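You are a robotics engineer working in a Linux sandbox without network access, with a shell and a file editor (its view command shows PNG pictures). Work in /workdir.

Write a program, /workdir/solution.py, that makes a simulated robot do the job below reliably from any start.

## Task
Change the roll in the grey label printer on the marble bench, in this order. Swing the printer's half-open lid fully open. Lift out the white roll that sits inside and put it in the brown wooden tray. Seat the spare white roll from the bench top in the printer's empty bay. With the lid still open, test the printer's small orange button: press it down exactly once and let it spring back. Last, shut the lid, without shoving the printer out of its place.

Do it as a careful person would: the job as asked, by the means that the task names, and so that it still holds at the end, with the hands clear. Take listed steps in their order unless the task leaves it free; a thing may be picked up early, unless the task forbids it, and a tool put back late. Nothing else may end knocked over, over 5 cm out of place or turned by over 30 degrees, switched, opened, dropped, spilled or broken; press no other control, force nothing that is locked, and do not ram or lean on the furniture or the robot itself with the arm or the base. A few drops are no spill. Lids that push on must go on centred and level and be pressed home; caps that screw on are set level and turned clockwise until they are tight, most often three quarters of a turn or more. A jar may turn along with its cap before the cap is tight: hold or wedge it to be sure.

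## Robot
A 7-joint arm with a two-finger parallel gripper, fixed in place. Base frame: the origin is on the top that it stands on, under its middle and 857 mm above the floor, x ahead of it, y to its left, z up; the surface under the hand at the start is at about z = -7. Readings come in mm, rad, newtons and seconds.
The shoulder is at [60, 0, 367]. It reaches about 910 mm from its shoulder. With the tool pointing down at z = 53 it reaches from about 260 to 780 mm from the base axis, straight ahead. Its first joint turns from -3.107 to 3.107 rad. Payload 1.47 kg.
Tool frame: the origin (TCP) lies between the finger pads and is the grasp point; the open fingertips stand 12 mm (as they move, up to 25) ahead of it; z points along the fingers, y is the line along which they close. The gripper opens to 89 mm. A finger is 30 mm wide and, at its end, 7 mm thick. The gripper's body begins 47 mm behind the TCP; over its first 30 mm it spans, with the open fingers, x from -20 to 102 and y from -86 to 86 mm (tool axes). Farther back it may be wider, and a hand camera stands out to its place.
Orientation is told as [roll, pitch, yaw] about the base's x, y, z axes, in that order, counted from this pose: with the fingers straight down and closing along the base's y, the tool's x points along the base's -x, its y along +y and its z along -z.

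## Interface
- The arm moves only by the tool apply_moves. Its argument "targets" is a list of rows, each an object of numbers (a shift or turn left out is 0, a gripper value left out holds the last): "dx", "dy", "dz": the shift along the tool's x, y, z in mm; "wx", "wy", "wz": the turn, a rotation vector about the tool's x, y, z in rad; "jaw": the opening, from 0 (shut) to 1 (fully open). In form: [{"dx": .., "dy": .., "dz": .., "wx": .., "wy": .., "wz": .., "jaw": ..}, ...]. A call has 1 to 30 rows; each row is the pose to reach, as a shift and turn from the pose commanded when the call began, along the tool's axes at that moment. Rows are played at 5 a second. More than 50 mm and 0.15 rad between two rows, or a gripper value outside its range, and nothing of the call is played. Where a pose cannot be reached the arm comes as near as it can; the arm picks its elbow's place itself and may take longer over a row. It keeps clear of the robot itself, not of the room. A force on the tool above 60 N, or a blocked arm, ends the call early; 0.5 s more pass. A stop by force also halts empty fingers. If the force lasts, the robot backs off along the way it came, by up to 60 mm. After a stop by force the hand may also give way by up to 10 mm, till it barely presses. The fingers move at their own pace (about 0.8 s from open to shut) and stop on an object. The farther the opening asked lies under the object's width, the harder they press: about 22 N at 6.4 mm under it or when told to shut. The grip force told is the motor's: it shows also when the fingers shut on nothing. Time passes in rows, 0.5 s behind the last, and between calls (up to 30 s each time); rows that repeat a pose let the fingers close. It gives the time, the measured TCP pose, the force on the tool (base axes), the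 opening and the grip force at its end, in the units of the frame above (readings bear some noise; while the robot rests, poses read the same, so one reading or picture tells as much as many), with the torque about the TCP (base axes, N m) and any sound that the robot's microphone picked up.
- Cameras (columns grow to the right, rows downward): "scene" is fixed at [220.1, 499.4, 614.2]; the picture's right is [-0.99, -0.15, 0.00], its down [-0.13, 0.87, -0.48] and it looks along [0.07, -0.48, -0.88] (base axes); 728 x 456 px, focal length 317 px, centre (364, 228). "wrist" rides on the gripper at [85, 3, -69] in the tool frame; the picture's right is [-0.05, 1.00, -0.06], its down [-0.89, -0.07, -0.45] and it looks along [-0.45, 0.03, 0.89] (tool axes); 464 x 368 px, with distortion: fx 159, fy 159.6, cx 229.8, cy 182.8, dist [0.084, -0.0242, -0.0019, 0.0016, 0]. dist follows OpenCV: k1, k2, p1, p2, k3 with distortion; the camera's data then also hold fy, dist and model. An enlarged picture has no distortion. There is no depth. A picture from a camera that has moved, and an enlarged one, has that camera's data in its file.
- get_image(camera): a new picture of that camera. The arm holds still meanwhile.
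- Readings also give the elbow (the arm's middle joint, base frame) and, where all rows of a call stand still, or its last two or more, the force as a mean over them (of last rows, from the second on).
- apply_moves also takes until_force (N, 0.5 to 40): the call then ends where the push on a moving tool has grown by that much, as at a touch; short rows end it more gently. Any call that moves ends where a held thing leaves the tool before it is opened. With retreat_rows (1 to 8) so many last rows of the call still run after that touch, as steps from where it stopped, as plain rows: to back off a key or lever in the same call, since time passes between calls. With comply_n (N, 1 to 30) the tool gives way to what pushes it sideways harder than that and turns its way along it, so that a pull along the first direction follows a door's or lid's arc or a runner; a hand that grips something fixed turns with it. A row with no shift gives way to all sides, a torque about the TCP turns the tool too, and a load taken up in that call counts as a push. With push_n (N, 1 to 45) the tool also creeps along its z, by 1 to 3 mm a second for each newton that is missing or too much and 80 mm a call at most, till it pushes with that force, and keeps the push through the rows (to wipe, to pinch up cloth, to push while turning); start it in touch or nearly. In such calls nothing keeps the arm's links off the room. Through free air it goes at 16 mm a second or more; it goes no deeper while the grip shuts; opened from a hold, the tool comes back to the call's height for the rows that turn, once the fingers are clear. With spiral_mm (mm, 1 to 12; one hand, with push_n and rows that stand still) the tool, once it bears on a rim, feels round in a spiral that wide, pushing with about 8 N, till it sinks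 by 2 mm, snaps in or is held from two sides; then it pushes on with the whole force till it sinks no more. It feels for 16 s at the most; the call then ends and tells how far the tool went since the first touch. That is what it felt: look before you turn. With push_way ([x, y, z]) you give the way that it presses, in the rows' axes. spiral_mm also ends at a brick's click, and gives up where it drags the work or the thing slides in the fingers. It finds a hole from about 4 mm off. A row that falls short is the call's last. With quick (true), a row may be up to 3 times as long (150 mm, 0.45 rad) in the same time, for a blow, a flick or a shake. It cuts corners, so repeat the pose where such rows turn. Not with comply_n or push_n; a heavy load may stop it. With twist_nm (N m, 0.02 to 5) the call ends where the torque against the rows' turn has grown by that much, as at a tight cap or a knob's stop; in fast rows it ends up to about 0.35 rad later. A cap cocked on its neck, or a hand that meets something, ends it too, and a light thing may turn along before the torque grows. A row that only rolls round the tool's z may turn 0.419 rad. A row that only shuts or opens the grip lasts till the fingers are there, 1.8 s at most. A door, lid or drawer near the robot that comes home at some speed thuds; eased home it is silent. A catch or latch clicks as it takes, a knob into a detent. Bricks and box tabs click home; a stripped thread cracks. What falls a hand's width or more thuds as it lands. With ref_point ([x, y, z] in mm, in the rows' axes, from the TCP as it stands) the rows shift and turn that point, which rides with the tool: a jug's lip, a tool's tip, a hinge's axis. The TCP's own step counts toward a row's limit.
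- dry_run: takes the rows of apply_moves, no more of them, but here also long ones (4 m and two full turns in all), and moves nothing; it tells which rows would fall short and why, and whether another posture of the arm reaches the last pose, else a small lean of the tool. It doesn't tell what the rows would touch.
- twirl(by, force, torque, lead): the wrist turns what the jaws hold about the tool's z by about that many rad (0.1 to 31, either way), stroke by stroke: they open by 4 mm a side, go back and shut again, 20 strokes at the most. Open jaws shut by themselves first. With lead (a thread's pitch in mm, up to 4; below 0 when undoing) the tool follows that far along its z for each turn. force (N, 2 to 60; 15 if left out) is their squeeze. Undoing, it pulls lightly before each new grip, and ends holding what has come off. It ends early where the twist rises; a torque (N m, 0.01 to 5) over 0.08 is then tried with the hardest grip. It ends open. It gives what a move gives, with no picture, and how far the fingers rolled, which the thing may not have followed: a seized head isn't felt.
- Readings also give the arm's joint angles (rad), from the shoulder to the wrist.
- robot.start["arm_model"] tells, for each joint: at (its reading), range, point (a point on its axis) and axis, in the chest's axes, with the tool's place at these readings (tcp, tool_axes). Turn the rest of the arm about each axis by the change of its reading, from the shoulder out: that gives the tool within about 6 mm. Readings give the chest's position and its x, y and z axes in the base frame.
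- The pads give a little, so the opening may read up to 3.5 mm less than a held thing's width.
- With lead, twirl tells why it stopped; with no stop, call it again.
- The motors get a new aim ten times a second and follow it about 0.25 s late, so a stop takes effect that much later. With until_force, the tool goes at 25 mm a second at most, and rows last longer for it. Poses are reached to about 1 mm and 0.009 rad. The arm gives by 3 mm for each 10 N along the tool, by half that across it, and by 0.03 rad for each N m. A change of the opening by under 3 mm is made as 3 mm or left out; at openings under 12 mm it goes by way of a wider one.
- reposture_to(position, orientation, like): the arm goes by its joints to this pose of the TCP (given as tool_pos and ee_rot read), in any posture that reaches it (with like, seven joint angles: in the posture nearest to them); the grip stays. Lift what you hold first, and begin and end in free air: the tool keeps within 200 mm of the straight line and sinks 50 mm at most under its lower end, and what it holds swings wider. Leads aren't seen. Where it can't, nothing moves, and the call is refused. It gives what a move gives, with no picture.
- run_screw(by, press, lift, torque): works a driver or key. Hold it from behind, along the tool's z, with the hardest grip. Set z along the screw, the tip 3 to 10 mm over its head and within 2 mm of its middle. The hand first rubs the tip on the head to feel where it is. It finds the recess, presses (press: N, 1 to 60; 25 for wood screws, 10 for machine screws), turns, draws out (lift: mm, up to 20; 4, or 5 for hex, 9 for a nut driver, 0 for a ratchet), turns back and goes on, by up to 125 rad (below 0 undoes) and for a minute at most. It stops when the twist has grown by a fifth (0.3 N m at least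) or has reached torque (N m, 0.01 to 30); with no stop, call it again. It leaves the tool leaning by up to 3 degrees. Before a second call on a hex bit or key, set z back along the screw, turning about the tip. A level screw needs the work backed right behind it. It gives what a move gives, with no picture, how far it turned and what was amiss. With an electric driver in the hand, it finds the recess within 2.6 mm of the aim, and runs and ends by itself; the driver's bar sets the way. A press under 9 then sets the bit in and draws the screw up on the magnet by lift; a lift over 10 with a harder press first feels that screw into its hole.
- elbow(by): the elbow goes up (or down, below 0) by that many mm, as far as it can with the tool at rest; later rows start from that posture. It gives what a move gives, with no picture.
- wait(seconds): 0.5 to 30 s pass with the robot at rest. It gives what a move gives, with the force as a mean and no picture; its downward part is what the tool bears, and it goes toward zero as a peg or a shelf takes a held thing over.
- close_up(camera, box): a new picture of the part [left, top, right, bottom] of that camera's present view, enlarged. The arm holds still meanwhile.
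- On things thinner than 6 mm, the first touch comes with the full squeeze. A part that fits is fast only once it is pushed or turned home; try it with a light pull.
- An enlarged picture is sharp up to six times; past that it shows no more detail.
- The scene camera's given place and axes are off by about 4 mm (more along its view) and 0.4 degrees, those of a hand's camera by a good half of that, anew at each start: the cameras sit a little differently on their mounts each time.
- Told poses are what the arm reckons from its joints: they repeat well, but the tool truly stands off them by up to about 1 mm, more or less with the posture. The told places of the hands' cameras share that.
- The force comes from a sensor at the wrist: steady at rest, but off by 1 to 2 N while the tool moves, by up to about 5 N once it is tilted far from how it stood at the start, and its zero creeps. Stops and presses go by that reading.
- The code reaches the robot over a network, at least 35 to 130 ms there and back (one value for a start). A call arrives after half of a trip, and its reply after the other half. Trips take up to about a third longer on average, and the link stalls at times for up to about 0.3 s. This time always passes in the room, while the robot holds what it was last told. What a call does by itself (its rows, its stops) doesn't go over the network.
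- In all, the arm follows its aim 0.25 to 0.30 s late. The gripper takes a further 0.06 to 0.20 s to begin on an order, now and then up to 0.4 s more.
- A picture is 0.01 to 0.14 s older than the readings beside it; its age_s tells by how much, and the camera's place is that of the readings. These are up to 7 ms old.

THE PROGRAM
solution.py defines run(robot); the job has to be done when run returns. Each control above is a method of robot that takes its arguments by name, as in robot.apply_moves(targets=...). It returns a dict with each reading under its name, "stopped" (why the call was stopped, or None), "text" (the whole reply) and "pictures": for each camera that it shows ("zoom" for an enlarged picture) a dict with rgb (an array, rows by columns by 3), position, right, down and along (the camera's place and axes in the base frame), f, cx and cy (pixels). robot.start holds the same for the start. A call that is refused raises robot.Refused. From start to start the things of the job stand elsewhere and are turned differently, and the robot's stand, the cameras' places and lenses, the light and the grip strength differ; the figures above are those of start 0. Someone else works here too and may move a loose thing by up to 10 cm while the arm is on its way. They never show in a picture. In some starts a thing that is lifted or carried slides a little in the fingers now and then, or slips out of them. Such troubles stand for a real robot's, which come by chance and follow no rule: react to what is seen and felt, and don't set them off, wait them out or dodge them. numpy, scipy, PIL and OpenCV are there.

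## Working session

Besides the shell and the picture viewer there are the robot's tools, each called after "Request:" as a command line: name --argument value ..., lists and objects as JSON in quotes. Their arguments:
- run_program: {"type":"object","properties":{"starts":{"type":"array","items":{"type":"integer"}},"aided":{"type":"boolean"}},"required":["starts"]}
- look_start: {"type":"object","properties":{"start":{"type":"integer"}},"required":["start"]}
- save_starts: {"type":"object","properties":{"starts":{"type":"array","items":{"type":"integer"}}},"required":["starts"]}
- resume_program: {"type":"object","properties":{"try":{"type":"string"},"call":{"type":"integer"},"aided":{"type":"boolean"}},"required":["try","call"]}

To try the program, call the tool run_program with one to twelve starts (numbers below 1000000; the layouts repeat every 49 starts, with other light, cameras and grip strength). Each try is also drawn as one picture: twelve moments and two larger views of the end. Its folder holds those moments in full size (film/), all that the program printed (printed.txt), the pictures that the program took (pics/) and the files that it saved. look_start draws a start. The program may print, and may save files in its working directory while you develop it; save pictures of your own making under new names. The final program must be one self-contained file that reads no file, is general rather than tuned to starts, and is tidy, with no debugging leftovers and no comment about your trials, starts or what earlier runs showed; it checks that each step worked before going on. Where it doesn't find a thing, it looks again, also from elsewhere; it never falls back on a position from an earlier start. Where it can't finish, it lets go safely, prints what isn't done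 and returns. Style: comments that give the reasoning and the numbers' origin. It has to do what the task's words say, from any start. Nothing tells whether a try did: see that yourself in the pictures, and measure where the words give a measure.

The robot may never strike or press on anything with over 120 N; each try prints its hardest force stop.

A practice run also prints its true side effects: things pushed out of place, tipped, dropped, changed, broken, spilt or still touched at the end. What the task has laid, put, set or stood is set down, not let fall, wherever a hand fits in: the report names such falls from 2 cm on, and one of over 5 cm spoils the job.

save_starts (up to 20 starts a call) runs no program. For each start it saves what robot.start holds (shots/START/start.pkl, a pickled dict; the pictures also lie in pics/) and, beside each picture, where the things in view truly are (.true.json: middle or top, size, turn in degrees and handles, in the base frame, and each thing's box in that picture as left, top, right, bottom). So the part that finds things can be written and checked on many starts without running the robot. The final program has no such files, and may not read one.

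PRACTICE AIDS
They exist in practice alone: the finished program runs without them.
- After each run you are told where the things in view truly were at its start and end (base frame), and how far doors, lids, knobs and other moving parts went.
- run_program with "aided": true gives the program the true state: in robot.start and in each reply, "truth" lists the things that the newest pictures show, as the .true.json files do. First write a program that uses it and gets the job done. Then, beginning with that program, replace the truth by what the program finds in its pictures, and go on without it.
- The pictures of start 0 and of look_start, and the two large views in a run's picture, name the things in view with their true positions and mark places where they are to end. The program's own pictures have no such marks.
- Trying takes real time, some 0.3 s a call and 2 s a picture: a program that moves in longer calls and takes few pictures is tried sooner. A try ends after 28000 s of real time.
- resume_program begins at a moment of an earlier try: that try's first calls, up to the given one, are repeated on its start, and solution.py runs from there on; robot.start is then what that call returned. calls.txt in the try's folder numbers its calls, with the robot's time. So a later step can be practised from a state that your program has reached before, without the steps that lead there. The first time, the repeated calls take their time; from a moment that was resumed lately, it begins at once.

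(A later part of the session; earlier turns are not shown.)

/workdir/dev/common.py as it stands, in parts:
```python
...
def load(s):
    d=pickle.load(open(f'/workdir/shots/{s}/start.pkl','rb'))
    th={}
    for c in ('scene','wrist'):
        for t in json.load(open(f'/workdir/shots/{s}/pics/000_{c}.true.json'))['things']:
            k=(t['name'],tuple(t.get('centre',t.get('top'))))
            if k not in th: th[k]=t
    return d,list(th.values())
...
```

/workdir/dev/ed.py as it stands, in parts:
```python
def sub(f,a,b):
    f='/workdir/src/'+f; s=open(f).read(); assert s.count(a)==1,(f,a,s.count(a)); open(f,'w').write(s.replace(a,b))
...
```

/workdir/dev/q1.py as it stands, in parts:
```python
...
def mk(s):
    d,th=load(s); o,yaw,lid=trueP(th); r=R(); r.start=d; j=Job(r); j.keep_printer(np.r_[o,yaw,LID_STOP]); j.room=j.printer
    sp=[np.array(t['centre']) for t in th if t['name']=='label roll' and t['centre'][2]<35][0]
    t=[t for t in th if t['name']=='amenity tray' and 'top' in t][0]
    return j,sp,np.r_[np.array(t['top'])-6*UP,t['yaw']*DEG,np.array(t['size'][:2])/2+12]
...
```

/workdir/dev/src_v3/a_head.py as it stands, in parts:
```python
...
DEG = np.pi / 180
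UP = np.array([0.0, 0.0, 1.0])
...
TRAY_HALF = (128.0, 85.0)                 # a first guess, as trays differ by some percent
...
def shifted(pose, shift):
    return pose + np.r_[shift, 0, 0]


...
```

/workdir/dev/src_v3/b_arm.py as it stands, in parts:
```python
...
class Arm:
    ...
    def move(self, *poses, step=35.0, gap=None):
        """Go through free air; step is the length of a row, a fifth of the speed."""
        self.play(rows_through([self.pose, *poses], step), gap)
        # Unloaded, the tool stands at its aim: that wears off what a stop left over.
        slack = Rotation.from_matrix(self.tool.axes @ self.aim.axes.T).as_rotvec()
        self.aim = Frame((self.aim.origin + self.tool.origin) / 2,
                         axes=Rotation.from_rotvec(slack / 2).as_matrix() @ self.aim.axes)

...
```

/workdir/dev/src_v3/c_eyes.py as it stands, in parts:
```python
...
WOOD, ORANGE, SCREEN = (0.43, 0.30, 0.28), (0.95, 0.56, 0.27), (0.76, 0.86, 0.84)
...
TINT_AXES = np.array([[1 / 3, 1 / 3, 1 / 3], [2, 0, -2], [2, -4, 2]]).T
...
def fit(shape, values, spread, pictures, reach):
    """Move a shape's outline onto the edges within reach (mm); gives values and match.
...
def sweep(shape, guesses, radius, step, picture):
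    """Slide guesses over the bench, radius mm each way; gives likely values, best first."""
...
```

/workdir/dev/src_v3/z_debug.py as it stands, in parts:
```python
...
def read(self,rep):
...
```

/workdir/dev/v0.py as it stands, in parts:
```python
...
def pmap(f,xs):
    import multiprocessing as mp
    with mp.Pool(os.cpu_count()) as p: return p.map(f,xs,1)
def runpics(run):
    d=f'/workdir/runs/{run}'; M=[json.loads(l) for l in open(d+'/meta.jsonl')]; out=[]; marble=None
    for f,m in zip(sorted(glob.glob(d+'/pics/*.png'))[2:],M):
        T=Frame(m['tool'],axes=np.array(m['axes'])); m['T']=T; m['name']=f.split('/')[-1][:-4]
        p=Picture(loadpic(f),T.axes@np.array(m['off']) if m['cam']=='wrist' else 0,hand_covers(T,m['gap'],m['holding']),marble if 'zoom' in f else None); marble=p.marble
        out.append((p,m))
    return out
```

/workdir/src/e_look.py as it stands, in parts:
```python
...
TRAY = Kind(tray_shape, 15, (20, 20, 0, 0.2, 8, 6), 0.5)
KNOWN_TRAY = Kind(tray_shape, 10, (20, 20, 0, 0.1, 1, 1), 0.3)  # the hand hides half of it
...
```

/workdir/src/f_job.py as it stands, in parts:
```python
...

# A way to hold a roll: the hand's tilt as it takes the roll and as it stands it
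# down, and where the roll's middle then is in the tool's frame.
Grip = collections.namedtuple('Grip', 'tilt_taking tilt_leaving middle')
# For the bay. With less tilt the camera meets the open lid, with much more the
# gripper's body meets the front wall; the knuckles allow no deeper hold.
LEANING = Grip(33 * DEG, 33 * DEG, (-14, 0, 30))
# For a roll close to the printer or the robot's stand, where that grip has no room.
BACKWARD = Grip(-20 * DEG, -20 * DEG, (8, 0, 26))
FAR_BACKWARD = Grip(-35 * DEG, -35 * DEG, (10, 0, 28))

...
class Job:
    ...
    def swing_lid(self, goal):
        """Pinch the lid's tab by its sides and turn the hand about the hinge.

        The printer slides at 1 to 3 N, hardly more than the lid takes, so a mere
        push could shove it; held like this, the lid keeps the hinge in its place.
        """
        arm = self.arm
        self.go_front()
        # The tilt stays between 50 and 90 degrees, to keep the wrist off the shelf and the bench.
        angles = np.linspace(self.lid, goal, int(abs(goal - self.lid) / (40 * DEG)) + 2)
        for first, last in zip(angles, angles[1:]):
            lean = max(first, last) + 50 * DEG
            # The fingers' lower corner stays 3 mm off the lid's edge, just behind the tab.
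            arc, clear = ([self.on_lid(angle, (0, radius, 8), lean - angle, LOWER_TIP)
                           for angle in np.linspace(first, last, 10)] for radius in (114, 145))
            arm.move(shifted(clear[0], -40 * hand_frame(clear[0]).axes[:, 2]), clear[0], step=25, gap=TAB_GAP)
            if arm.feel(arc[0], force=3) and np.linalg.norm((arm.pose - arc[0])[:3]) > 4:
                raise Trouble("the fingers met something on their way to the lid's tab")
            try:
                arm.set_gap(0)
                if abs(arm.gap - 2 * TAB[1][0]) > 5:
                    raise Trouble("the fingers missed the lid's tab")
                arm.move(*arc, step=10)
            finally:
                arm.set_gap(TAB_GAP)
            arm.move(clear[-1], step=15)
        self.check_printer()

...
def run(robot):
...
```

```bash
cd /workdir && cat src/c_eyes.py src/d_shapes.py src/e_look.py
```

```text
# ---------------------------------------------------------------- pictures

# Colours as red, green and blue over those of the marble, which takes out the cast.
MARBLE, GREY, BLACK = (1, 1, 1), (0.39, 0.42, 0.49), (0.22, 0.22, 0.23)
WOOD, ORANGE, SCREEN = (0.43, 0.30, 0.28), (0.95, 0.56, 0.27), (0.76, 0.86, 0.84)
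PAPER, CARD = (1.20, 1.23, 1.30), (1.02, 0.81, 0.62)
TINT_AXES = np.array([[1 / 3, 1 / 3, 1 / 3], [2, 0, -2], [2, -4, 2]]).T


def tint(colour):
    """Lightness and two hue values. Shadows change the first alone, so it counts less."""
    return np.log(colour) @ TINT_AXES


def hull_order(pixels):
    """The numbers of the pixels that span their outline, once round and back to the first."""
    order = cv2.convexHull(pixels.astype(np.float32), returnPoints=False).ravel()
    return np.append(order, order[0])


class Picture:
    """A picture without lens distortion or colour cast, and where it was taken from."""

    def __init__(self, shot, offset=0.0, covers=(), marble=None):
        rgb = np.asarray(shot['rgb'], np.float32) + 8  # keeps the grain of black in bounds
        self.size = np.array(rgb.shape[1::-1])
        self.f, self.centre = shot['f'], np.array([shot['cx'], shot['cy']])
        self.camera = Frame(np.array(shot['position']) + offset,
                            axes=np.c_[shot['right'], shot['down'], shot['along']])
        self.covers = list(covers)
        lens, ideal = (np.array([[self.f, 0, shot['cx']], [0, fy, shot['cy']], [0, 0, 1]])
                       for fy in (shot.get('fy', self.f), self.f))
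        self.raw_pixels = cv2.initUndistortRectifyMap(lens, np.array(shot.get('dist', [0.0] * 5)), None,
                                                      ideal, rgb.shape[1::-1], cv2.CV_32FC2)[0]
        rgb = cv2.remap(rgb, self.raw_pixels, None, cv2.INTER_LINEAR, borderMode=cv2.BORDER_REPLICATE)
        if marble is None:  # most of what is bright in this room is marble or pale tile
            light = rgb.sum(2)
            marble = np.median(rgb[light >= np.median(light)], 0)
        self.marble = marble
        self.colour = cv2.GaussianBlur(rgb / marble, (0, 0), 0.6)
        self.tint = tint(self.colour).astype(np.float32)

    def project(self, points):
        local = self.camera.to_local(points)
        return self.centre + self.f * local[..., :2] / np.maximum(local[..., 2:], 5.0)

    def scale(self, points):
        """Pixels to a mm."""
        return self.f / np.maximum(self.camera.to_local(points)[..., 2], 5.0)

    def silhouette(self, point_sets):
        mask = np.zeros(self.size[::-1], np.uint8)
        for pixels in map(self.project, point_sets):
            cv2.fillConvexPoly(mask, pixels[hull_order(pixels)].round().astype(np.int32), 1)
        return mask > 0

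    def clear(self):
        """The pixels that the hand doesn't hide, less a border."""
        return np.pad(~self.silhouette(self.covers)[2:-2, 2:-2], 2)

    def pick(self, layer, pixels):
        index = np.clip(pixels + 0.5, 0, self.size - 1).astype(int)
        return layer[index[..., 1], index[..., 0]]

    def frames(self, points):
        pixels = self.project(points)
        return ((pixels > 0) & (pixels < self.size)).all(-1)

    def bare(self, spot, radius):
        """Whether a patch shows nothing but marble, be it in shadow."""
        points = np.vstack([spot + ring(16) * radius * part for part in (0.2, 0.5, 0.75, 1)])
        pixels = self.project(points)
        light, *hue = self.pick(self.tint, pixels).T
        return self.pick(self.clear, pixels).all() and light.min() > -0.7 and np.abs(hue).max() < 0.4


# A convex piece of a thing: the points that span it, its colour and that round it,
# how many mm from its edge these hold, how many samples its edge gets and, for a
# mark on a face, the way that it faces.
Part = collections.namedtuple('Part', 'points inner outer depth count facing', defaults=[None])


class Outline:
    """Samples along the visible edges of a thing's parts, which come back to front."""

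    def __init__(self, picture, parts):
        self.picture = picture
        points = np.vstack([part.points for part in parts])
        pixels, hulls, first = picture.project(points), [], 0
        for part in parts:
            order = first + hull_order(pixels[first:first + len(part.points)])
            first += len(part.points)
            if part.facing is None or part.facing @ unit(picture.camera.origin - part.points[0]) > 0.15:
                sides = np.diff(pixels[order], axis=0)
                lengths = np.hypot(*sides.T) + 1e-9
                hulls.append((part, order, sides[:, ::-1] * (1, -1) / lengths[:, None], lengths))
        found = []
        for i, (part, order, normals, lengths) in enumerate(hulls):
            rows = np.arange(part.count)
            along = np.interp((rows + 0.5) / max(part.count, 1) * lengths.sum(),
                              np.r_[0, lengths.cumsum()], np.arange(len(order)))
            side = along.astype(int)
            blend = np.zeros((part.count, len(points)))
            blend[rows, order[side]], blend[rows, order[side + 1]] = 1 - along % 1, along % 1
            beside = picture.project(blend @ points) + 0.3 * normals[side]
            seen = np.ones(part.count, bool)
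            for j, (other, rim, outward, _) in enumerate(hulls):
                if j > i or (j < i and other.inner == part.inner):
                    seen &= (beside @ outward.T > (pixels[rim[1:]] * outward).sum(1)).any(1)
            looks = np.tile(np.r_[tint(part.inner), tint(part.outer), part.depth], (seen.sum(), 1))
            found.append((blend[seen], normals[side][seen], looks))
        self.blend, self.normals, looks = (np.vstack(column) for column in zip(*found))
        self.inner, self.outer, self.depth = looks[:, :3], looks[:, 3:6], looks[:, 6]
        self.step = (self.inner - self.outer) / np.sum((self.inner - self.outer) ** 2, 1)[:, None]
        self.points = self.blend @ points
        self.pixels, self.scale = picture.project(self.points), picture.scale(self.points)

    def match(self, shifts=np.zeros((1, 3)), sharpness=1.0):
        """For each shift of the thing: how well the colours on both sides fit, 0 to 1."""
        picture = self.picture
        pixels = picture.project(self.points + shifts[:, None])
        across = self.normals * np.maximum(self.depth * self.scale / sharpness, 1.3)[:, None]
        inner, outer = (picture.pick(picture.tint, pixels + side * across) for side in (-1, 1))
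        contrast = np.clip(((inner - outer) * self.step).sum(-1) / 0.6, 0, 1)
        slack = 0.25 + 0.25 * np.hypot(*self.inner.T[1:])
        wrong = (((inner - self.inner) * (0.4, 1, 1)) ** 2).sum(-1) / slack ** 2
        seen = picture.pick(picture.clear, pixels)  # hidden samples count only a little against
        return (seen * contrast / (1 + wrong ** 2 / 4)).sum(1) / np.where(seen, 1, 0.25).sum(1)

    def edges(self, reach):
        """For each sample: how many mm outward the nearest good edge lies, and its weight."""
        ticks = np.linspace(-1, 1, 41)
        span = np.maximum(reach * self.scale, 3.0)
        spots = self.pixels[:, None] + (span[:, None] * ticks)[..., None] * self.normals[:, None]
        colour = cv2.remap(self.picture.colour, spots.astype(np.float32), None, cv2.INTER_LINEAR,
                           borderMode=cv2.BORDER_REPLICATE)
        # Taken as linear round the mean: the logarithm would pull edges to the dark side.
        profile = (tint(np.exp(colour / colour.mean(1, keepdims=True))) * self.step[:, None]).sum(-1)
        blur = max(1.0, 16 / np.median(span))
        drop = -ndimage.gaussian_filter1d(profile, blur, order=1, mode='nearest') * blur * 4
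        rows, best = np.arange(len(drop)), 1 + (drop * np.exp(-ticks ** 2))[:, 1:-1].argmax(1)
        before, peak, after = (drop[rows, best + k] for k in (-1, 0, 1))
        best = best + np.clip((after - before) / (4 * peak - 2 * before - 2 * after + 1e-9), -1, 1)
        weight = np.clip((peak - 0.15) / 0.45, 0, 1) * self.picture.pick(self.picture.clear, self.pixels)
        return (best / 20 - 1) * span / self.scale, weight

    def moved(self, parts):
        """How many mm outward each sample goes if the thing has these parts instead."""
        pixels = self.picture.project(self.blend @ np.vstack([part.points for part in parts]))
        return ((pixels - self.pixels) * self.normals).sum(1) / self.scale


def fit(shape, values, spread, pictures, reach):
    """Move a shape's outline onto the edges within reach (mm); gives values and match.

    shape(values) lists the parts. spread tells how far each value may be off.
    """
    guess, spread = np.array(values, float), np.array(spread, float)
    free = np.diag(spread)[spread > 0]
    change = np.zeros(len(free))
    for width in np.geomspace(reach, 2.0, 7):
        values, slopes, misses = guess + change @ free, [np.eye(len(free))], [-change]
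        for picture in pictures:
            outline = Outline(picture, shape(values))
            miss, weight = outline.edges(width)
            slope = np.array([outline.moved(shape(values + 0.01 * way)) for way in free]).T / 0.01
            weight /= np.hypot(0.5, 1 / outline.scale) * np.hypot(1, 3 * miss / width)
            slopes.append(slope * weight[:, None])
            misses.append(miss * weight)
        change = change + np.linalg.lstsq(np.vstack(slopes), np.concatenate(misses), rcond=None)[0]
    values = guess + change @ free
    return values, np.mean([Outline(p, shape(values)).match(sharpness=3) for p in pictures])


def sweep(shape, guesses, radius, step, picture):
    """Slide guesses over the bench, radius mm each way; gives likely values, best first."""
    found = []
    ticks = np.arange(-7, 8) * step
    shifts = np.array([(x, y, 0) for x in ticks for y in ticks])
    tiles = np.arange(-round(radius / step / 15), round(radius / step / 15) + 1) * 15 * step
    for guess, x, y in itertools.product(guesses, tiles, tiles):
        values = np.r_[guess[0] + x, guess[1] + y, guess[2:]]
        near = shifts[np.hypot(*(shifts[:, :2] + (x, y)).T) <= radius]
        near = near[picture.frames(values[:3] + near)]
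        if len(near):
            # Over one tile the outline hardly changes, so it is only shifted.
            match = Outline(picture, shape(values)).match(near)
            values[:3] += near[match.argmax()]
            found.append((match.max(), values))
    return [values for _, values in sorted(found, key=lambda pair: -pair[0])]

# ---------------------------------------------------------------- the things' shapes

RING = ring(20)


@functools.lru_cache
def rounded(box, radius):
    """Points that span a box with rounded edges."""
    cap = unit(corners(((0, 0, 0), (1, 1, 1)))[1:]) * radius - radius
    signs = corners(((-1, -1, -1), (1, 1, 1)))
    return (corners(box)[:, None] + signs[:, None] * cap).reshape(-1, 3)


def printer_shape(values):
    """values: the printer's origin, its yaw and the lid's angle."""
    printer = Frame(values[:3], values[3])
    lid = lid_frame(printer, values[4])
    parts = [Part(frame.to_base(rounded(box, radius)), GREY, MARBLE, depth, count)
             for frame, box, radius, depth, count in (
                 (printer, BODY, 5, 12, 48), (printer, FOOT, 5, 12, 40), (lid, LID, 3, 6, 30), (lid, TAB, 2, 3, 8))]
    rim, front = BUTTON + BUTTON_RADIUS * RING[:, [0, 2, 1]], printer.axes[:, 1]
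    return parts + [Part(printer.to_base(corners(DISPLAY)), SCREEN, GREY, 3, 16, front),
                    Part(printer.to_base(np.r_[rim, rim - (0, 6, 0)]), ORANGE, GREY, 5, 16, front)]


def tray_shape(values):
    """values: the place under the tray's middle, its yaw, and half its length and width."""
    half = np.array([values[4], values[5], 0])
    signs = corners(((-1, -1, 0), (1, 1, 0)))[::2]
    points = np.r_[signs * (half - 6), signs * half + UP * TRAY_RIM]
    return [Part(Frame(values[:3], values[3]).to_base(points), WOOD, MARBLE, 18, 64)]


def standing_roll_shape(values):
    """values: the roll's middle."""
    top = values[:3] + UP * ROLL_HEIGHT / 2
    return [Part(top + (ROLL_RADIUS - 0.8) * RING, PAPER, MARBLE, 6, 16),
            Part(top + CORE_RADIUS * RING, CARD, PAPER, 7, 24)]


def fingers_shape(tool, gap):
    """The open fingertips; the values are their seeming shift in the tool's frame."""
    pad = np.r_[corners(((-14.2, 0, -24), (14.2, 2.5, 11.3))), corners(((-15, 2.5, -24), (15, 7, 12)))]
    back = corners(((-13, 3, -50), (17, 14, -2)))

    def shape(values):
        return [Part(tool.to_base((points + (0, gap / 2, 0)) * (1, side, 1) + values), BLACK, MARBLE, 3, count)
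                for side in (-1, 1) for points, count in ((pad, 60), (back, 0))]
    return shape


def hand_covers(tool, gap, holding):
    """Point sets that span what the hand hides, a little larger than it is."""
    tip = finger_length(gap) + 3
    finger = np.r_[corners(((-18, -3, -10), (18, 12, 0))), corners(((-20, -3, -60), (20, 36, -40)))]
    covers = [(finger + (0, gap / 2, tip)) * (1, side, 1) for side in (-1, 1)]
    covers = [tool.to_base(c) for c in covers + [corners(((-22, -88, -75), (22, 88, -45)))]]
    if holding:
        covers.append(tool.origin + (ROLL_RADIUS + 8) * RING)
    return covers

# ---------------------------------------------------------------- finding things

def choose_lid_angle(values, picture):
    """Set the lid where the printer covers most grey and least of anything else.

    The lid is smoky, so its edges alone are too faint to tell far-apart angles.
    """
    light, *hue = np.moveaxis(picture.tint - tint(GREY), 2, 0)
    grey = np.clip(np.minimum(0.45 - light, 0.7 - np.hypot(*hue)) / 0.2, -1, 1) * picture.clear
    tries = [np.r_[values[:4], angle] for angle in np.linspace(0, LID_STOP, 36)]
    return max(tries, key=lambda v: grey[picture.silhouette(part.points for part in printer_shape(v))].sum())


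# How a thing is looked for: its shape, the step of the search (about its edges' depth),
# how far a fit may move each value, the least match that counts, and a last correction
# before the close-up.
Kind = collections.namedtuple('Kind', 'shape step spread least correct', defaults=[lambda values, picture: values])
PRINTER = Kind(printer_shape, 12, (20, 20, 3, 0.2, 0.2), 0.45, choose_lid_angle)
TRAY = Kind(tray_shape, 15, (20, 20, 0, 0.2, 8, 6), 0.5)
KNOWN_TRAY = Kind(tray_shape, 10, (20, 20, 0, 0.1, 1, 1), 0.3)  # the hand hides half of it
STANDING_ROLL = Kind(standing_roll_shape, 6, (8, 8, 2), 0.55)
KNOWN_ROLL = STANDING_ROLL._replace(least=0.42)  # on bright marble only the core stands out


class Eyes:
    """Takes pictures and finds things in them."""

    def __init__(self, robot, arm):
        self.robot, self.arm = robot, arm
        self.mount_error = np.zeros(3)

    def _picture(self, camera, shot, marble=None):
        arm = self.arm
        offset = arm.tool.axes @ self.mount_error if camera == 'wrist' else 0.0
        return Picture(shot, offset, hand_covers(arm.tool, arm.gap, arm.holding), marble)

    def wide(self, camera):
        self.arm.rest()
        return self._picture(camera, self.robot.get_image(camera=camera)['pictures'][camera])

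    def close_up(self, camera, wide, parts):
        """An enlarged picture of where the wide one shows these parts."""
        points = np.vstack([part.points for part in parts])
        pixels = wide.pick(wide.raw_pixels, wide.project(points))
        margin = max(25 * wide.scale(points.mean(0)), 25)
        box = np.r_[np.maximum(pixels.min(0) - margin, 0), np.minimum(pixels.max(0) + margin, wide.size)]
        reply = self.robot.close_up(camera=camera, box=box.astype(int).tolist())
        return self._picture(camera, reply['pictures']['zoom'], wide.marble)

    def calibrate(self):
        """The wrist camera sits some mm off its told place; the fingertips show how."""
        wide = self.wide('wrist')
        wide.covers = []
        shift, match = fit(fingers_shape(self.arm.tool, self.arm.gap), (0, 0, 0), (4, 4, 4), [wide], 7)
        if match > 0.4:
            self.mount_error -= shift

    def find(self, kind, camera, guesses, radius, plausible=lambda values: True):
        """Look for a thing within radius of the guesses; gives its values or None."""
        wide = self.wide(camera)
        likely = list(filter(plausible, sweep(kind.shape, guesses, radius, kind.step, wide)))[:16]
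        fits = [fit(kind.shape, values, kind.spread, [wide], 1.6 * kind.step) for values in likely]
        checked = []
        for values, match in sorted(fits, key=lambda pair: -pair[1]):
            if match < kind.least - 0.12 or len(checked) == 3:
                break
            if all(np.linalg.norm(values[:2] - other[:2]) > 40 for other in checked):
                checked.append(values)
                values = kind.correct(values, wide)
                close = self.close_up(camera, wide, kind.shape(values))
                values, match = fit(kind.shape, values, kind.spread, [close], kind.step)
                if match >= kind.least and plausible(values):
                    return values
        return None
```

```bash
cd /workdir && cat src/z_debug.py build.sh dev/rep.sh dev/harness.py dev/ed.py; ls dev; ls runs | tail -30
```

```text
# ---- debug only
np.set_printoptions(precision=1, suppress=True, linewidth=200)
import json, time
KNOWN=('time_s','tool_pos','ee_rot','contact_force','wrist_torque','finger_gap','finger_force','joint angles','elbow','chest position','chest axes','mean force',"joints allow a turn about the tool's z of")
D={'truth':[],'t':0}
def LOG(*a): print('%5.1f'%D['t'],*a,file=open('log.txt','a'))
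def _tp():
    l=[t for t in D['truth'] if t['name']=='label printer lid']
    return (Frame(np.array(l[0]['pivot'])-HINGE,np.arctan2(l[0]['axis'][1],l[0]['axis'][0])),l[0]['now']) if l else (None,None)
_read=Arm._read
def read(self,rep):
    _read(self,rep); D['t']=rep['time_s']
    extra=[l[:110] for l in rep['text'].split('\n') if l.split(':')[0] not in KNOWN and 'as much as was asked' not in l]
    if extra and rep['time_s']>0: LOG('   >>',extra)
    if 'truth' in rep:
        D['truth']=rep['truth']
        now=[(t['name'][-4:],np.array(t.get('centre',t.get('top'))),t.get('tilt') or 0) for t in rep['truth'] if t['name']=='label roll' or (t['name']=='amenity tray' and 'top' in t)]
        now=[('held',self.tool.to_local(c).round(),0) if n=='roll' and self.holding and np.linalg.norm(self.tool.to_local(c))<70 else (n,c,t) for n,c,t in now]
        seen=D.setdefault('seen',[]); new=[x for x in now if not any(x[0]==y[0] and abs(x[1]-y[1]).max()<3 and abs(x[2]-y[2])<5 for y in seen)]
        if new: LOG('   tr',' '.join('%s %s %s;'%x for x in new),'gap',self.gap)
        seen+=new
        P,l=_tp()
        if P:
            P0=D.setdefault('P0',P); now=np.r_[P0.to_local(P.origin),wrap(P.yaw-P0.yaw)/DEG,l]
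            if abs(now-D.get('pl',0)).max()>1.3: LOG('   pr',now,'gap',self.gap,P0.axes.T@self.force); D['pl']=now
        if not self.holding: D['seen']=[x for x in seen if x[0]!='held']
Arm._read=read
_nudge=Arm.nudge
def nudge(self,shift):
    f=_nudge(self,shift); P,l=_tp(); LOG('   nudge',P.axes.T@f if P else f,P.to_local(self.tool.origin) if P else '',l,[t['now'] for t in D['truth'] if t['name']=='print button']); return f
Arm.nudge=nudge
_feel=Arm.feel
def feel(self,*p,**k):
    r=_feel(self,*p,**k); LOG('   feel',r,self.tool.origin-p[-1][:3],self.force,_tp()[1]); return r
Arm.feel=feel
_tpo=Arm.take_posture
def tpo(self,pose,*a):
    q=self.joints; _tpo(self,pose,*a)
    if abs(q-self.joints).max()>.2: LOG('   posture',q,self.joints)
Arm.take_posture=tpo
_pic=Eyes._picture
def pic(self,camera,shot,marble=None):
    a=self.arm; print(json.dumps(dict(cam=camera,tool=a.tool.origin.tolist(),axes=a.tool.axes.tolist(),gap=a.gap,holding=bool(a.holding),off=self.mount_error.tolist(),truth=D['truth'],tag=D.get('tag'))),file=open('meta.jsonl','a'))
    return _pic(self,camera,shot,marble)
Eyes._picture=pic
_fit=fit
def fit(*a):
    r=_fit(*a); D['m']=r[1]; return r
_find=Eyes.find
def find(self,kind,camera,*a,**k):
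    D['tag']=kind.shape.__name__; t=time.time(); v=_find(self,kind,camera,*a,**k); t=time.time()-t; err=''
    if D['truth']: self.arm.rest()
    if v is not None and D['truth']:
        if kind is PRINTER:
            P,l=_tp(); err=np.r_[P.to_local(v[:3]),wrap(v[3]-P.yaw)/DEG,v[4]/DEG-l,l] if P else ''
        elif kind.shape is tray_shape: err=[(v[:3]-x['top'])[:2] for x in D['truth'] if x['name']=='amenity tray' and 'top' in x]
        else: err=min([v[:3]-x['centre'] for x in D['truth'] if x['name']=='label roll'] or [np.ones(3)*999],key=np.linalg.norm)
    LOG('find',D['tag'][:-6],camera,v,'m %.2f'%D.get('m',0),'err',err,'%.0fs'%t); return v
Eyes.find=find
for _n in ('open_lid','remove_roll','seat_spare','press_button','shut_lid'):
    def _w(f=getattr(Job,_n),n=_n):
        def g(self): LOG('STEP',n,self.eyes.mount_error if n=='open_lid' else ''); return f(self)
        g.__name__=n; return g
    setattr(Job,_n,_w())
_nl=Job.note_loss
def nl(self):
    import sys; LOG('TROUBLE',sys.exc_info()[1],self.printer and self.printer.to_local(self.arm.tool.origin),self.arm.joints); _nl(self)
Job.note_loss=nl
_sg=Arm.set_gap
def sg(self,gap):
    _sg(self,gap)
    if gap==22: LOG('   pinch',self.gap,self.force,[t['now'] for t in D['truth'] if t['name']=='print button'])
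Arm.set_gap=sg
_go=Job.go_over
def go(self,*a):
    r=_go(self,*a); LOG('   over',[np.r_[p[:3],p[3:]/DEG] for p in r[0]],self.arm.joints); return r
Job.go_over=go
_pl=Arm.play
def pl(self,poses,*a,**k):
    q,p=self.joints,self.pose; r=_pl(self,poses,*a,**k)
    if not r and 'push_n' not in k:
        q=list(self.chain.track(q,[p,*poses]))[-1][0]
        if abs(q-self.joints).max()>.2: LOG('   DEVIATES',q,self.joints,self.pose)
    return r
Arm.play=pl
#!/bin/bash
cd /workdir/src; python3 - "$@" <<'PY'
import sys
fs=['a_head','b_arm','c_eyes','d_shapes','e_look','f_job']+(['z_debug'] if len(sys.argv)>1 else [])
open('/workdir/solution.py','w').write('\n\n\n'.join(open(f+'.py').read().strip('\n') for f in fs)+'\n')
PY
python3 -c "exec(open('/workdir/solution.py').read())"
#!/bin/bash
# compact report of a batch
for d in /workdir/runs/$1_*; do echo "== $(basename $d)"; grep -E "TROUBLE|DEVIATES|>>|wrist None" $d/log.txt | grep -v "heard: click'\]$" | grep -v "^.*feel\|nudge" | cut -c1-170; python3 - $d <<'P'
import sys,re
L=open(sys.argv[1]+'/log.txt').read().split('\n'); m={}
for l in L:
    x=re.search(r'find (\w+) (\w+) \[.*m (\S+)',l)
    if x: k=x[1][0]+x[2][0]; m[k]=min(m.get(k,1),float(x[3]))
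pr=[[float(v) for v in re.search(r'\[(.*?)\]',l)[1].split()] for l in L if '   pr ' in l]
print('   ',m,'printer max',[max(abs(p[i]) for p in pr) for i in (0,1,3,4)] if pr else '','pinch',[l.split()[2] for l in L if 'pinch' in l],'nudges',sum('nudge' in l for l in L))
P
done
# usage: harness.py START 'python body using job'
import sys,subprocess
from q1 import *
s=int(sys.argv[1]); d,th=load(s%49); j,sp,tr=mk(s%49)
subprocess.run(['bash','/workdir/build.sh','debug'])
open('/workdir/solution.py','a').write(f'''
def run(robot):
    robot.start['arm_model']={json.loads(json.dumps(d['arm_model'],default=lambda a:a.tolist()))!r}
    job=Job(robot); arm=job.arm; job.keep_printer(np.array({np.r_[j.printer.origin,j.printer.yaw,LID_STOP].tolist()})); job.room=job.printer; job.found=True
    job.tray=np.array({tr.tolist()}); job.rolls['spare']=np.array({sp.tolist()})
'''+''.join('    '+l+'\n' for l in sys.argv[2].split('\n')))
def sub(f,a,b):
    f='/workdir/src/'+f; s=open(f).read(); assert s.count(a)==1,(f,a,s.count(a)); open(f,'w').write(s.replace(a,b))
def between(f,a,b,new):
    f='/workdir/src/'+f; s=open(f).read(); assert s.count(a)==1,(f,a,s.count(a)); i=s.index(a); k=s.index(b,i) if b else len(s); open(f,'w').write(s[:i]+new+s[k:])
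b_arm_old.py
c1.py
common.py
e1.py
e2.py
e3.py
ed.py
f1.py
harness.py
hook_test.py
k2.py
kin.py
lib0.py
ov.py
ov2.py
ov3.py
ov4.py
p1.py
p2.py
p3.py
p4.py
p5.py
p6.py
p7.py
p8.py
q1.py
q10.py
q11.py
q2.py
q3.py
q4.py
q5.py
q6.py
q7.py
q8.py
q9.py
r1.py
r2.py
r3.py
r4.py
r5.py
rep.sh
sheet.py
src_v1
src_v2
src_v3
survey.py
survey2.py
v0.py
v1.py
v2.py
v3.py
v4.py
v5.py
v6.py
v7.py
v8.py
017_start16
018_start16
019_start16
020_start16
021_start0
021_start1
021_start10
021_start11
021_start2
021_start3
021_start4
021_start5
021_start7
021_start9
022_start1
022_start12
022_start13
022_start14
022_start15
022_start17
022_start18
022_start2
023_start20
023_start21
023_start23
023_start24
023_start25
023_start26
023_start28
023_start29
```

```bash
cd /workdir && cp -r src dev/src_v4 && head -40 runs/023_start25/log.txt | cut -c1-190; for d in runs/02[123]_*; do echo -n "$(basename $d): "; awk '/STEP open_lid/{f=1} /STEP remove_roll/{f=0} f' $d/log.txt | grep "find printer" | sed 's/.*err//' | tr '\n' ' '; awk '/STEP open_lid/{f=1} /STEP remove_roll/{f=0} f' $d/log.txt | grep "   pr " | tail -1 | cut -c1-60; done
```

```text
  0.0    tr roll [ 525. -285.   48.] 0; tray [670. 124.   3.] 0; roll [491.  20.  22.] 0; gap 88.8
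  0.0    pr [ 0.   0.   0.   0.  47.6] gap 88.8 [0. 0. 0.]
  8.4 find printer scene [ 534.3 -338.8    2.8    0.1    0.8] m 0.86 err [ 6.4  1.9  5.8  0.3  0.1 47.6] 17s
 15.2    posture [ 1.3 -1.1 -0.8  2.3 -0.7  1.7 -2.4] [ 0.6  0.3 -0.5  2.3 -1.   0.9  2.3]
 20.8 find printer wrist [ 527.6 -341.2   -3.     0.     0.8] m 0.83 err [-0.4 -0.2 -0.  -0.1 -0.  47.6] 3s
 20.8 STEP open_lid [-1.   0.8  0.8]
 26.6    feel False [-0.4  0.2  0.3] [-0.6  0.5  0.7] 47.6
 30.7    pr [-1.  -0.9  0.   0.  76.5] gap 30.0 [0.8 2.1 1.1]
 37.1    feel False [-0.3 -0.7 -0.6] [-0.6  0.2  0.9] 76.7
 41.9    tr roll [ 526. -292.   48.] 0; gap 30.0
 41.9    pr [ -0.3  -7.    0.   -0.6 103. ] gap 30.0 [-0.8  0.  -0.3]
 52.8 find printer wrist [ 527.6 -348.1   -3.5    0.     1.8] m 0.87 err [ -0.4  -0.1  -0.5   0.   -1.3 103. ] 3s
 52.8 STEP remove_roll 
 57.6 find standing_roll scene [500.1  14.8  21.8] m 0.90 err [ 9.1 -5.2 -0.2] 4s
 62.9 find tray scene [673.7 118.2  -3.5   2.  131.5  88.5] m 0.58 err [array([ 3.7, -5.8])] 5s
 66.8 find standing_roll scene None m 0.29 err  2s
 69.2 find standing_roll wrist [ 525.1 -292.7   46.6] m 0.91 err [-0.9 -0.7 -1.4] 2s
 76.2 find standing_roll wrist [ 525.5 -292.3   47.1] m 0.95 err [-0.5 -0.3 -0.9] 2s
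 79.2    feel False [ 0.   0.  -0.3] [0.1 0.1 0.4] 103.0
 80.8    tr held [-14.   0.  29.] 0; gap 60.0
 90.1    over [array([670.7, 121.6,  60.3, -49.1,  33. ])] [ 0.4  0.7 -0.2  1.7 -0.8  0.6  1.9]
 92.5 find tray wrist [669.6 131.   -3.5   2.1 131.5  88.5] m 0.41 err [array([-0.4,  7. ])] 3s
 96.0    feel True [ 0.3 -0.4  9.8] [-0.4  0.1  0.7] 103.0
 97.2    tr roll [669. 131.  28.] 0; gap 78.0
101.1 find standing_roll wrist [669.6 130.   28.5] m 0.96 err [ 0.6 -1.   0.5] 2s
101.1 STEP seat_spare 
108.3 find standing_roll scene [500.   15.   21.9] m 0.90 err [ 9.  -5.  -0.1] 2s
113.7    tr roll [531.  15.  22.] 0; gap 78.0
113.7    over [array([499. ,  19.5,  54.7, -78.1,  33. ]), array([499. ,  19.5,  54.7, -78.1,  33. ])] [ 0.5  0.4 -0.3  2.3 -0.8  0.6  2.4]
114.7    tr roll [573.  10.  22.] 0; gap 78.0
116.0 find standing_roll wrist None m 0.08 err  2s
116.0 TROUBLE the spare roll is not where it was [-13.2 368.6 103.7] [ 0.5  0.4 -0.3  2.3 -0.8  0.6  2.4]
123.0 find printer wrist [ 527.6 -348.1   -3.7    0.     1.8] m 0.86 err [ -0.4  -0.   -0.7   0.1  -1.4 103. ] 3s
123.0 STEP seat_spare 
126.8 find standing_roll scene None m 0.03 err  2s
129.1 find standing_roll wrist None m 0.10 err  2s
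131.6 find standing_roll scene [583.5   4.1  21.7] m 0.90 err [10.5 -5.9 -0.3] 3s
137.6    over [array([ 587. ,    7.1,   54.5, -139.6,   33. ]), array([ 587. ,    7.1,   54.5, -139.6,   33. ])] [ 0.3  0.9 -0.3  1.4 -0.1  1.3  2.6]
140.0 find standing_roll wrist [573.1   9.5  23. ] m 0.93 err [ 0.1 -0.5  1. ] 2s
143.1    feel False [-0.1 -0.4 -0.2] [ 0.1 -0.4  0.2] 103.0
021_start0:  [ -1.1  -1.2   0.    0.   -0.5 105. ] 4s  41.7    pr [ -1.3  -1.5   0.   -0.8 105. ] gap 29.9 [-2.8 -
021_start1:  [  0.3   0.    0.    0.1  -0.8 105. ] 3s  34.0    pr [ -0.1  -2.    0.    0.6 105. ] gap 30.1 [-0.4  
021_start10:  [ -0.   -1.5   1.2   0.   -1.3 105. ] 3s  40.4    pr [  0.8  -2.1   0.    0.  105. ] gap 29.9 [-1.4  
021_start11:  [ -0.1   0.5  -1.7  -0.2  -1.2 105. ] 4s  38.1    pr [  0.   -1.4   0.   -0.4 105. ] gap 30.0 [-1.   
021_start2:  [  0.2  -0.5  -0.3   0.1  -1.  105. ] 4s  40.6    pr [  0.8  -2.1   0.    0.  105. ] gap 30.0 [0.1 1.
021_start3:  [  1.3  -1.8   3.6  -0.2  -0.9 104.3] 4s  38.2    pr [  0.6  -2.1   0.    0.  104.2] gap 30.1 [-3.5  
021_start4:  [  1.4  -0.5  -0.6   0.3  -0.3 105. ] 3s  38.7    pr [  1.5  -1.4   0.    0.4 105. ] gap 29.9 [-3.3  
021_start5:  [  0.8  -1.1  -0.8   0.4  -0.8 105. ] 3s  38.8    pr [  1.5  -2.8   0.    0.4 105. ] gap 30.0 [-1.7  
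021_start7:  [  0.6  -0.7  -1.8   0.6  -1.2 105. ] 3s  38.3    pr [  1.5  -2.8   0.    0.8 105. ] gap 30.0 [-3.7  
021_start9:  [ -0.5  -0.5  -0.7  -0.2  -0.8 105. ] 3s  38.3    pr [  0.7  -0.7   0.    0.  105. ] gap 30.0 [-0.   
022_start1:  [  0.5   0.7   0.1   0.3  -0.7 105. ] 3s  34.5    pr [ -0.1  -2.    0.    0.6 105. ] gap 30.1 [-2.9  
022_start12:  [ -0.9   0.1  -0.9  -0.1  -0.6 105. ] 4s  40.2    pr [ -2.1  -1.9   0.    0.  105. ] gap 30.0 [-1.5  
022_start13:  [  0.6  -1.2  -0.6   0.   -0.5 105. ] 3s  39.9    pr [ -0.8  -0.6   0.   -0.4 105. ] gap 29.9 [-1.3  
022_start14:   3s  39.1    pr [  0.   0.   0.   0. 105.] gap 47.6 [ 0.3  0.1 -
022_start15:  [ -0.3   0.2   1.4  -0.1  -1.  105. ] 3s  40.1    pr [ -0.6  -0.8   0.    0.  105. ] gap 30.1 [-2.2  
022_start17:  [ -1.3  -0.3  -2.3  -0.2  -0.5 105. ] 3s  40.5    pr [ -0.8  -0.7   0.    0.  105. ] gap 30.0 [-3.7  
022_start18:  [  1.1   0.2  -0.5   0.1  -0.4 105. ] 4s  37.9    pr [ -0.1  -1.4   0.    0.  105. ] gap 30.0 [-2.7  
022_start2:  [  0.5  -0.2  -0.7   0.3  -0.9 105. ] 4s  40.9    pr [  0.8  -2.1   0.    0.  105. ] gap 30.0 [-4.5  
023_start20:  [  0.    0.4  -1.1  -0.3  -1.  105. ] 3s  39.9    pr [ -1.4  -1.5   0.    0.  105. ] gap 30.0 [-1.8  
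023_start21:  [ -0.3   0.3   0.1  -0.1  -1.3 104.8] 3s  37.8    pr [ -0.2  -1.4   0.   -0.4 105. ] gap 29.9 [-0.4  
023_start23:  [ -0.7   0.3   1.1  -0.2  -0.9 105. ] 3s  39.7    pr [ -0.8  -2.1   0.   -0.8 104.8] gap 30.1 [1.1 0.
023_start24:  [  0.3  -0.9   0.9  -0.2  -1.2 105. ] 3s  39.8    pr [ -0.7  -0.7   0.   -0.4 105. ] gap 30.0 [-1.5  
023_start25:  [ -0.4  -0.1  -0.5   0.   -1.3 103. ] 3s  41.9    pr [ -0.3  -7.    0.   -0.6 103. ] gap 30.0 [-0.8  
023_start26:  [ -0.8  -0.1   0.3  -0.1  -1.2 105. ] 3s  38.1    pr [ -0.1  -1.4   0.   -0.4 105. ] gap 30.0 [-1.9  
023_start28:  [  2.1  -0.4   0.9   0.3  -1.2 105. ] 3s  40.8    pr [  1.4  -1.4   0.    0.4 105. ] gap 30.0 [-3.1  
023_start29:  [  0.4  -0.8  -1.1  -0.3  -0.9 105. ] 3s  43.5    pr [ -0.1  -1.4   0.    0.8 105. ] gap 48.4 [ 0.9 -
```

```bash
cd /workdir && python3 -c "
import json
t=json.load(open('shots/0/pics/000_scene.true.json'))
for x in (t if isinstance(t,list) else t.get('things',t)):
    print(json.dumps(x)[:420])
" ; ls runs/023_start25; cat runs/023_start25/printed.txt
```

```text
{"name": "label printer lid", "centre": [628.0, 25.0, 142.0], "handles": [[599.0, 60.0, 189.0]], "moves": "turns", "axis": [0.77, 0.64, 0.0], "pivot": [650.0, -1.0, 95.0], "now": 47.3, "shut_open": [0.0, 105.0], "box": [176, 99, 238, 132]}
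{"name": "label roll", "centre": [614.0, 42.0, 44.0], "size": [60.0, 60.0, 50.0], "yaw": -141.0, "tilt": 0, "foot_top_z": [19.0, 69.0], "box": [213, 138, 242, 159]}
{"name": "amenity tray", "top": [493.0, 483.0, -1.0], "size": [221.0, 157.0], "yaw": -152.0}
{"name": "label roll", "centre": [619.0, 280.0, 18.0], "size": [60.0, 60.0, 50.0], "yaw": 30.0, "tilt": 0, "foot_top_z": [-7.0, 43.0], "box": [172, 231, 213, 267]}
{"name": "print button", "centre": [536.0, 79.0, 68.0], "handles": [[535.0, 82.0, 68.0]], "moves": "slides", "axis": [0.64, -0.77, 0.0], "now": -0.0, "shut_open": [0.0, 3.0], "box": [250, 160, 258, 167]}
calls.txt
film
film.png
log.txt
meta.jsonl
pics
printed.txt
solution.py
seat_spare: the spare roll is not where it was
The roll is changed, the button tested and the lid shut.
```

```bash
cd /workdir/dev && cat v0.py v8.py q1.py; cat ../runs/023_start25/calls.txt | head -30
```

```text
import sys,time; sys.path.insert(0,'/workdir/dev')
import os; os.environ['OMP_NUM_THREADS']='1'; os.environ['OPENBLAS_NUM_THREADS']='1'
from common import *
cv2.setNumThreads(1)
for f in ('a_head','b_arm','c_eyes','d_shapes'): exec(compile(open(f'/workdir/src/{f}.py').read(),f,'exec'))
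def draw(pic,parts,k=1,crop=None,reach=3):
    im=cv2.resize((255*np.clip(pic.colour/1.5,0,1)**.7).astype(np.uint8)[:,:,::-1],None,fx=k,fy=k,interpolation=cv2.INTER_CUBIC)
    im[cv2.resize((~pic.clear).astype(np.uint8),im.shape[1::-1])>0,0]=120
    o=Outline(pic,parts); m,w=o.edges(reach)
    for u,ww in zip(o.pixels,w): cv2.circle(im,tuple((((u+.5)*k-.5)*8).round().astype(int)),10,(0,int(255*ww),255-int(255*ww)),-1,cv2.LINE_AA,3)
    if crop:
        c=((o.pixels.min(0)+o.pixels.max(0))/2*k).astype(int); im=cv2.getRectSubPix(im,(crop,crop),tuple(map(float,c)))
    return im
def sheet(ims,cols,name='s1'):
    H=max(i.shape[0] for i in ims); W=max(i.shape[1] for i in ims); ims=[np.pad(i,((0,H-i.shape[0]),(0,W-i.shape[1]),(0,0))) for i in ims]
    ims+=[ims[0]*0]*(-len(ims)%cols); cv2.imwrite(f'/workdir/pics/{name}.png',np.vstack([np.hstack(ims[j:j+cols]) for j in range(0,len(ims),cols)]))
def starttool(d): return Frame(d['tool_pos'],axes=Rotation.from_euler('xyz',d['ee_rot']).as_matrix()@np.diag([-1.,1,-1]))
def pmap(f,xs):
    import multiprocessing as mp
    with mp.Pool(os.cpu_count()) as p: return p.map(f,xs,1)
def runpics(run):
    d=f'/workdir/runs/{run}'; M=[json.loads(l) for l in open(d+'/meta.jsonl')]; out=[]; marble=None
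    for f,m in zip(sorted(glob.glob(d+'/pics/*.png'))[2:],M):
        T=Frame(m['tool'],axes=np.array(m['axes'])); m['T']=T; m['name']=f.split('/')[-1][:-4]
        p=Picture(loadpic(f),T.axes@np.array(m['off']) if m['cam']=='wrist' else 0,hand_covers(T,m['gap'],m['holding']),marble if 'zoom' in f else None); marble=p.marble
        out.append((p,m))
    return out
from q1 import *
np.set_printoptions(precision=2, suppress=True, linewidth=200)
def one(run):
    P=runpics(run); out=[]
    for z,m in P:
        if m['tag']=='tray_shape' and 'zoom' in m['name']:
            tr=mk(int(run.split('start')[1])%49)[2]
            v,x=fit(tray_shape,tr,TRAY.spread,[z],20); im=draw(z,tray_shape(v)); o=Outline(z,tray_shape(v)); t=z.pick(z.tint,o.pixels-o.normals*(6*o.scale)[:,None])[z.pick(z.clear,o.pixels)]
            out.append((x,cv2.resize(im,None,fx=330/max(im.shape),fy=330/max(im.shape),interpolation=cv2.INTER_AREA),run,m['cam'],np.median(t,0),t.std(0)))
    return out
A=sorted(sum(pmap(one,sys.argv[1:]),[]),key=lambda x:x[0]); print(tint(WOOD))
for a in A[:8]: print('%.2f'%a[0],*a[2:])
for c in ('scene','wrist'): T=np.array([a[4] for a in A if a[3]==c]); print(c,T.mean(0),T.std(0),T.min(0),T.max(0))
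sheet([a[1] for a in A[:8]],4)
from v0 import *
for f in ('e_look','f_job'): exec(compile(open(f'/workdir/src/{f}.py').read(),f,'exec'))
class R: pass
def mk(s):
    d,th=load(s); o,yaw,lid=trueP(th); r=R(); r.start=d; j=Job(r); j.keep_printer(np.r_[o,yaw,LID_STOP]); j.room=j.printer
    sp=[np.array(t['centre']) for t in th if t['name']=='label roll' and t['centre'][2]<35][0]
    t=[t for t in th if t['name']=='amenity tray' and 'top' in t][0]
    return j,sp,np.r_[np.array(t['top'])-6*UP,t['yaw']*DEG,np.array(t['size'][:2])/2+12]
def least(ch,track,solids,gap):
    hand, L = hand_balls(gap), np.full(4, np.inf); who=[0,0]
    for joints,freedom in track:
        room=[]
        for k,balls in enumerate(ch.balls(joints,hand)):
            M=np.array([box_distance(balls[:, :3], *solid) - balls[:, 3] for solid in solids]); room.append(M.min())
            if M.min()<L[2+k]: who[k]=tuple(map(int,np.unravel_index(M.argmin(),M.shape)))
        L = np.minimum(L, [freedom, np.minimum(joints - ch.low, ch.high - joints).min(), *room])
    return L,who,joints
if __name__=='__main__':
  for s in starts():
    j,sp,tr=mk(s); ch=j.arm.chain
    if j.room.to_local(j.arm.pose[:3])[1]<150:
        got=[]; j.arm.move=got.append; j.leave_shelf()
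        print(s,j.room.to_local(got[0][:3]),*least(ch,ch.track(j.arm.joints,[j.arm.pose,got[0]],ch.posture(j.front(),ELBOW_UP)),j.solids(),89)[:2])
1 1.1 s wait
2 1.2 s get_image
3 7.3 s close_up
4 8.4 s wait
5 14.4 s reposture_to
6 15.2 s apply_moves
7 16.3 s wait
8 16.4 s get_image
9 17.2 s apply_moves
10 18.2 s apply_moves
11 19.2 s wait
12 19.3 s get_image
13 19.7 s close_up
14 20.8 s wait
15 21.6 s apply_moves
16 22.4 s apply_moves
17 24.4 s apply_moves
18 26.6 s apply_moves
19 28.2 s apply_moves
20 30.7 s apply_moves
21 31.9 s apply_moves
22 33.1 s apply_moves
23 34.9 s apply_moves
24 37.1 s apply_moves
25 39.5 s apply_moves
26 41.9 s apply_moves
27 43.1 s apply_moves
28 45.1 s apply_moves
29 46.9 s apply_moves
30 49.2 s apply_moves
```

```bash
cd /workdir/dev && cat > v9.py <<'E'
from q1 import *
import v0
np.set_printoptions(precision=2, suppress=True, linewidth=200)
def fromtint(t): return tuple(np.exp(np.linalg.solve(TINT_AXES.T,t)).round(3))
W=[WOOD,fromtint([-1.17,.93,.56]),fromtint([-1.17,1.02,.56])]; print(W)
def one(run):
    P=runpics(run); out=[]
    tr=mk(int(run.split('start')[1])%49)[2]
    for i,(z,m) in enumerate(P):
        if m['tag']=='tray_shape' and 'zoom' not in m['name']:
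            row=[]
            for w in W:
                v0.WOOD=w
                if m['cam']=='scene':
                    g=[(0,0,tr[2],yaw,*TRAY_HALF) for yaw in np.arange(0,180,15)*DEG]
                    fits=[fit(tray_shape,v,TRAY.spread,[z],24) for v in sweep(tray_shape,g,1000,15,z)[:16]]
                    good=[f for f in fits if np.linalg.norm(f[0][:2]-tr[:2])<40]; bad=[f[1] for f in fits if np.linalg.norm(f[0][:2]-tr[:2])>=130]
                    b=max(good,key=lambda f:f[1]) if good else (tr,0)
                    row+=[b[1],fit(tray_shape,b[0],TRAY.spread,[P[i+1][0]],15)[1],max(bad+[0])]
                else:
                    v,x=fit(tray_shape,tr,KNOWN_TRAY.spread,[z],16); row+=[x,fit(tray_shape,v,KNOWN_TRAY.spread,[P[i+1][0]],10)[1],0]
            out.append((m['cam'],run,np.array(row)))
    return out
A=sum(pmap(one,sys.argv[1:]),[])
for c in ('scene','wrist'):
    B=[a for a in A if a[0]==c]; T=np.array([a[2] for a in B]); print(c,'mean',T.mean(0),'\n min',T.min(0),'\n max',T.max(0))
    for a in sorted(B,key=lambda a:a[2][1])[:5]: print('  ',a[1],a[2])
E
time python3 v9.py $(cd ../runs; ls -d 02[123]_*)
```

```text
[(0.43, 0.3, 0.28), (np.float64(0.41), np.float64(0.283), np.float64(0.258)), (np.float64(0.42), np.float64(0.283), np.float64(0.252))]
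scene mean [0.85 0.85 0.24 0.87 0.87 0.24 0.87 0.89 0.24] 
 min [0.59 0.58 0.   0.67 0.6  0.   0.67 0.6  0.  ] 
 max [1.   0.99 0.52 1.   0.99 0.52 0.99 1.   0.51]
   023_start25 [0.76 0.58 0.   0.77 0.6  0.   0.77 0.6  0.  ]
   022_start17 [0.7  0.7  0.33 0.77 0.77 0.35 0.83 0.85 0.36]
   023_start24 [0.83 0.74 0.   0.86 0.8  0.   0.88 0.85 0.  ]
   023_start29 [0.81 0.75 0.35 0.82 0.78 0.36 0.84 0.82 0.33]
   021_start10 [0.75 0.75 0.   0.71 0.74 0.   0.67 0.74 0.  ]
wrist mean [0.71 0.69 0.   0.68 0.68 0.   0.66 0.66 0.  ] 
 min [0.59 0.5  0.   0.56 0.47 0.   0.53 0.43 0.  ] 
 max [0.8  0.82 0.   0.8  0.83 0.   0.81 0.83 0.  ]
   022_start1 [0.7  0.5  0.   0.7  0.49 0.   0.68 0.61 0.  ]
   022_start12 [0.63 0.51 0.   0.58 0.47 0.   0.53 0.43 0.  ]
   023_start26 [0.63 0.55 0.   0.58 0.51 0.   0.55 0.48 0.  ]
   023_start29 [0.65 0.58 0.   0.67 0.62 0.   0.68 0.67 0.  ]
   023_start21 [0.59 0.59 0.   0.56 0.56 0.   0.54 0.55 0.  ]
real	1m3.225s
user	1m47.249s
sys	0m2.482s
```

```bash
cd /workdir/dev && python3 - <<'E'
from ed import *
sub('f_job.py',"""                arm.move(*arc, step=10)
""","""                # Leaning on the lid by 1.5 mm, about 5 N, adds to the printer's hold on the bench.
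                arm.move(*(shifted(pose, -1.5 * UP) for pose in arc[1:]), step=10)
""")
sub('f_job.py',"""# A way to hold a roll: the hand's tilt as it takes the roll and as it stands it
# down, and where the roll's middle then is in the tool's frame.
Grip = collections.namedtuple('Grip', 'tilt_taking tilt_leaving middle')
""","""# A way to hold a standing roll: the hand's tilt, and the roll's middle in the tool's frame.
Grip = collections.namedtuple('Grip', 'tilt middle')
""")
s=open('/workdir/src/f_job.py').read()
s=s.replace('Grip(33 * DEG, 33 * DEG,','Grip(33 * DEG,').replace('Grip(-20 * DEG, -20 * DEG,','Grip(-20 * DEG,').replace('Grip(-35 * DEG, -35 * DEG,','Grip(-35 * DEG,').replace('tilt_taking','tilt').replace('tilt_leaving','tilt')
open('/workdir/src/f_job.py','w').write(s)
E
cd /workdir; sed -i 's/STANDING_ROLL/ROLL/g; s/standing_roll_shape/roll_shape/g' src/*.py dev/v[6789].py; bash build.sh debug
```

```text
(no output)
```

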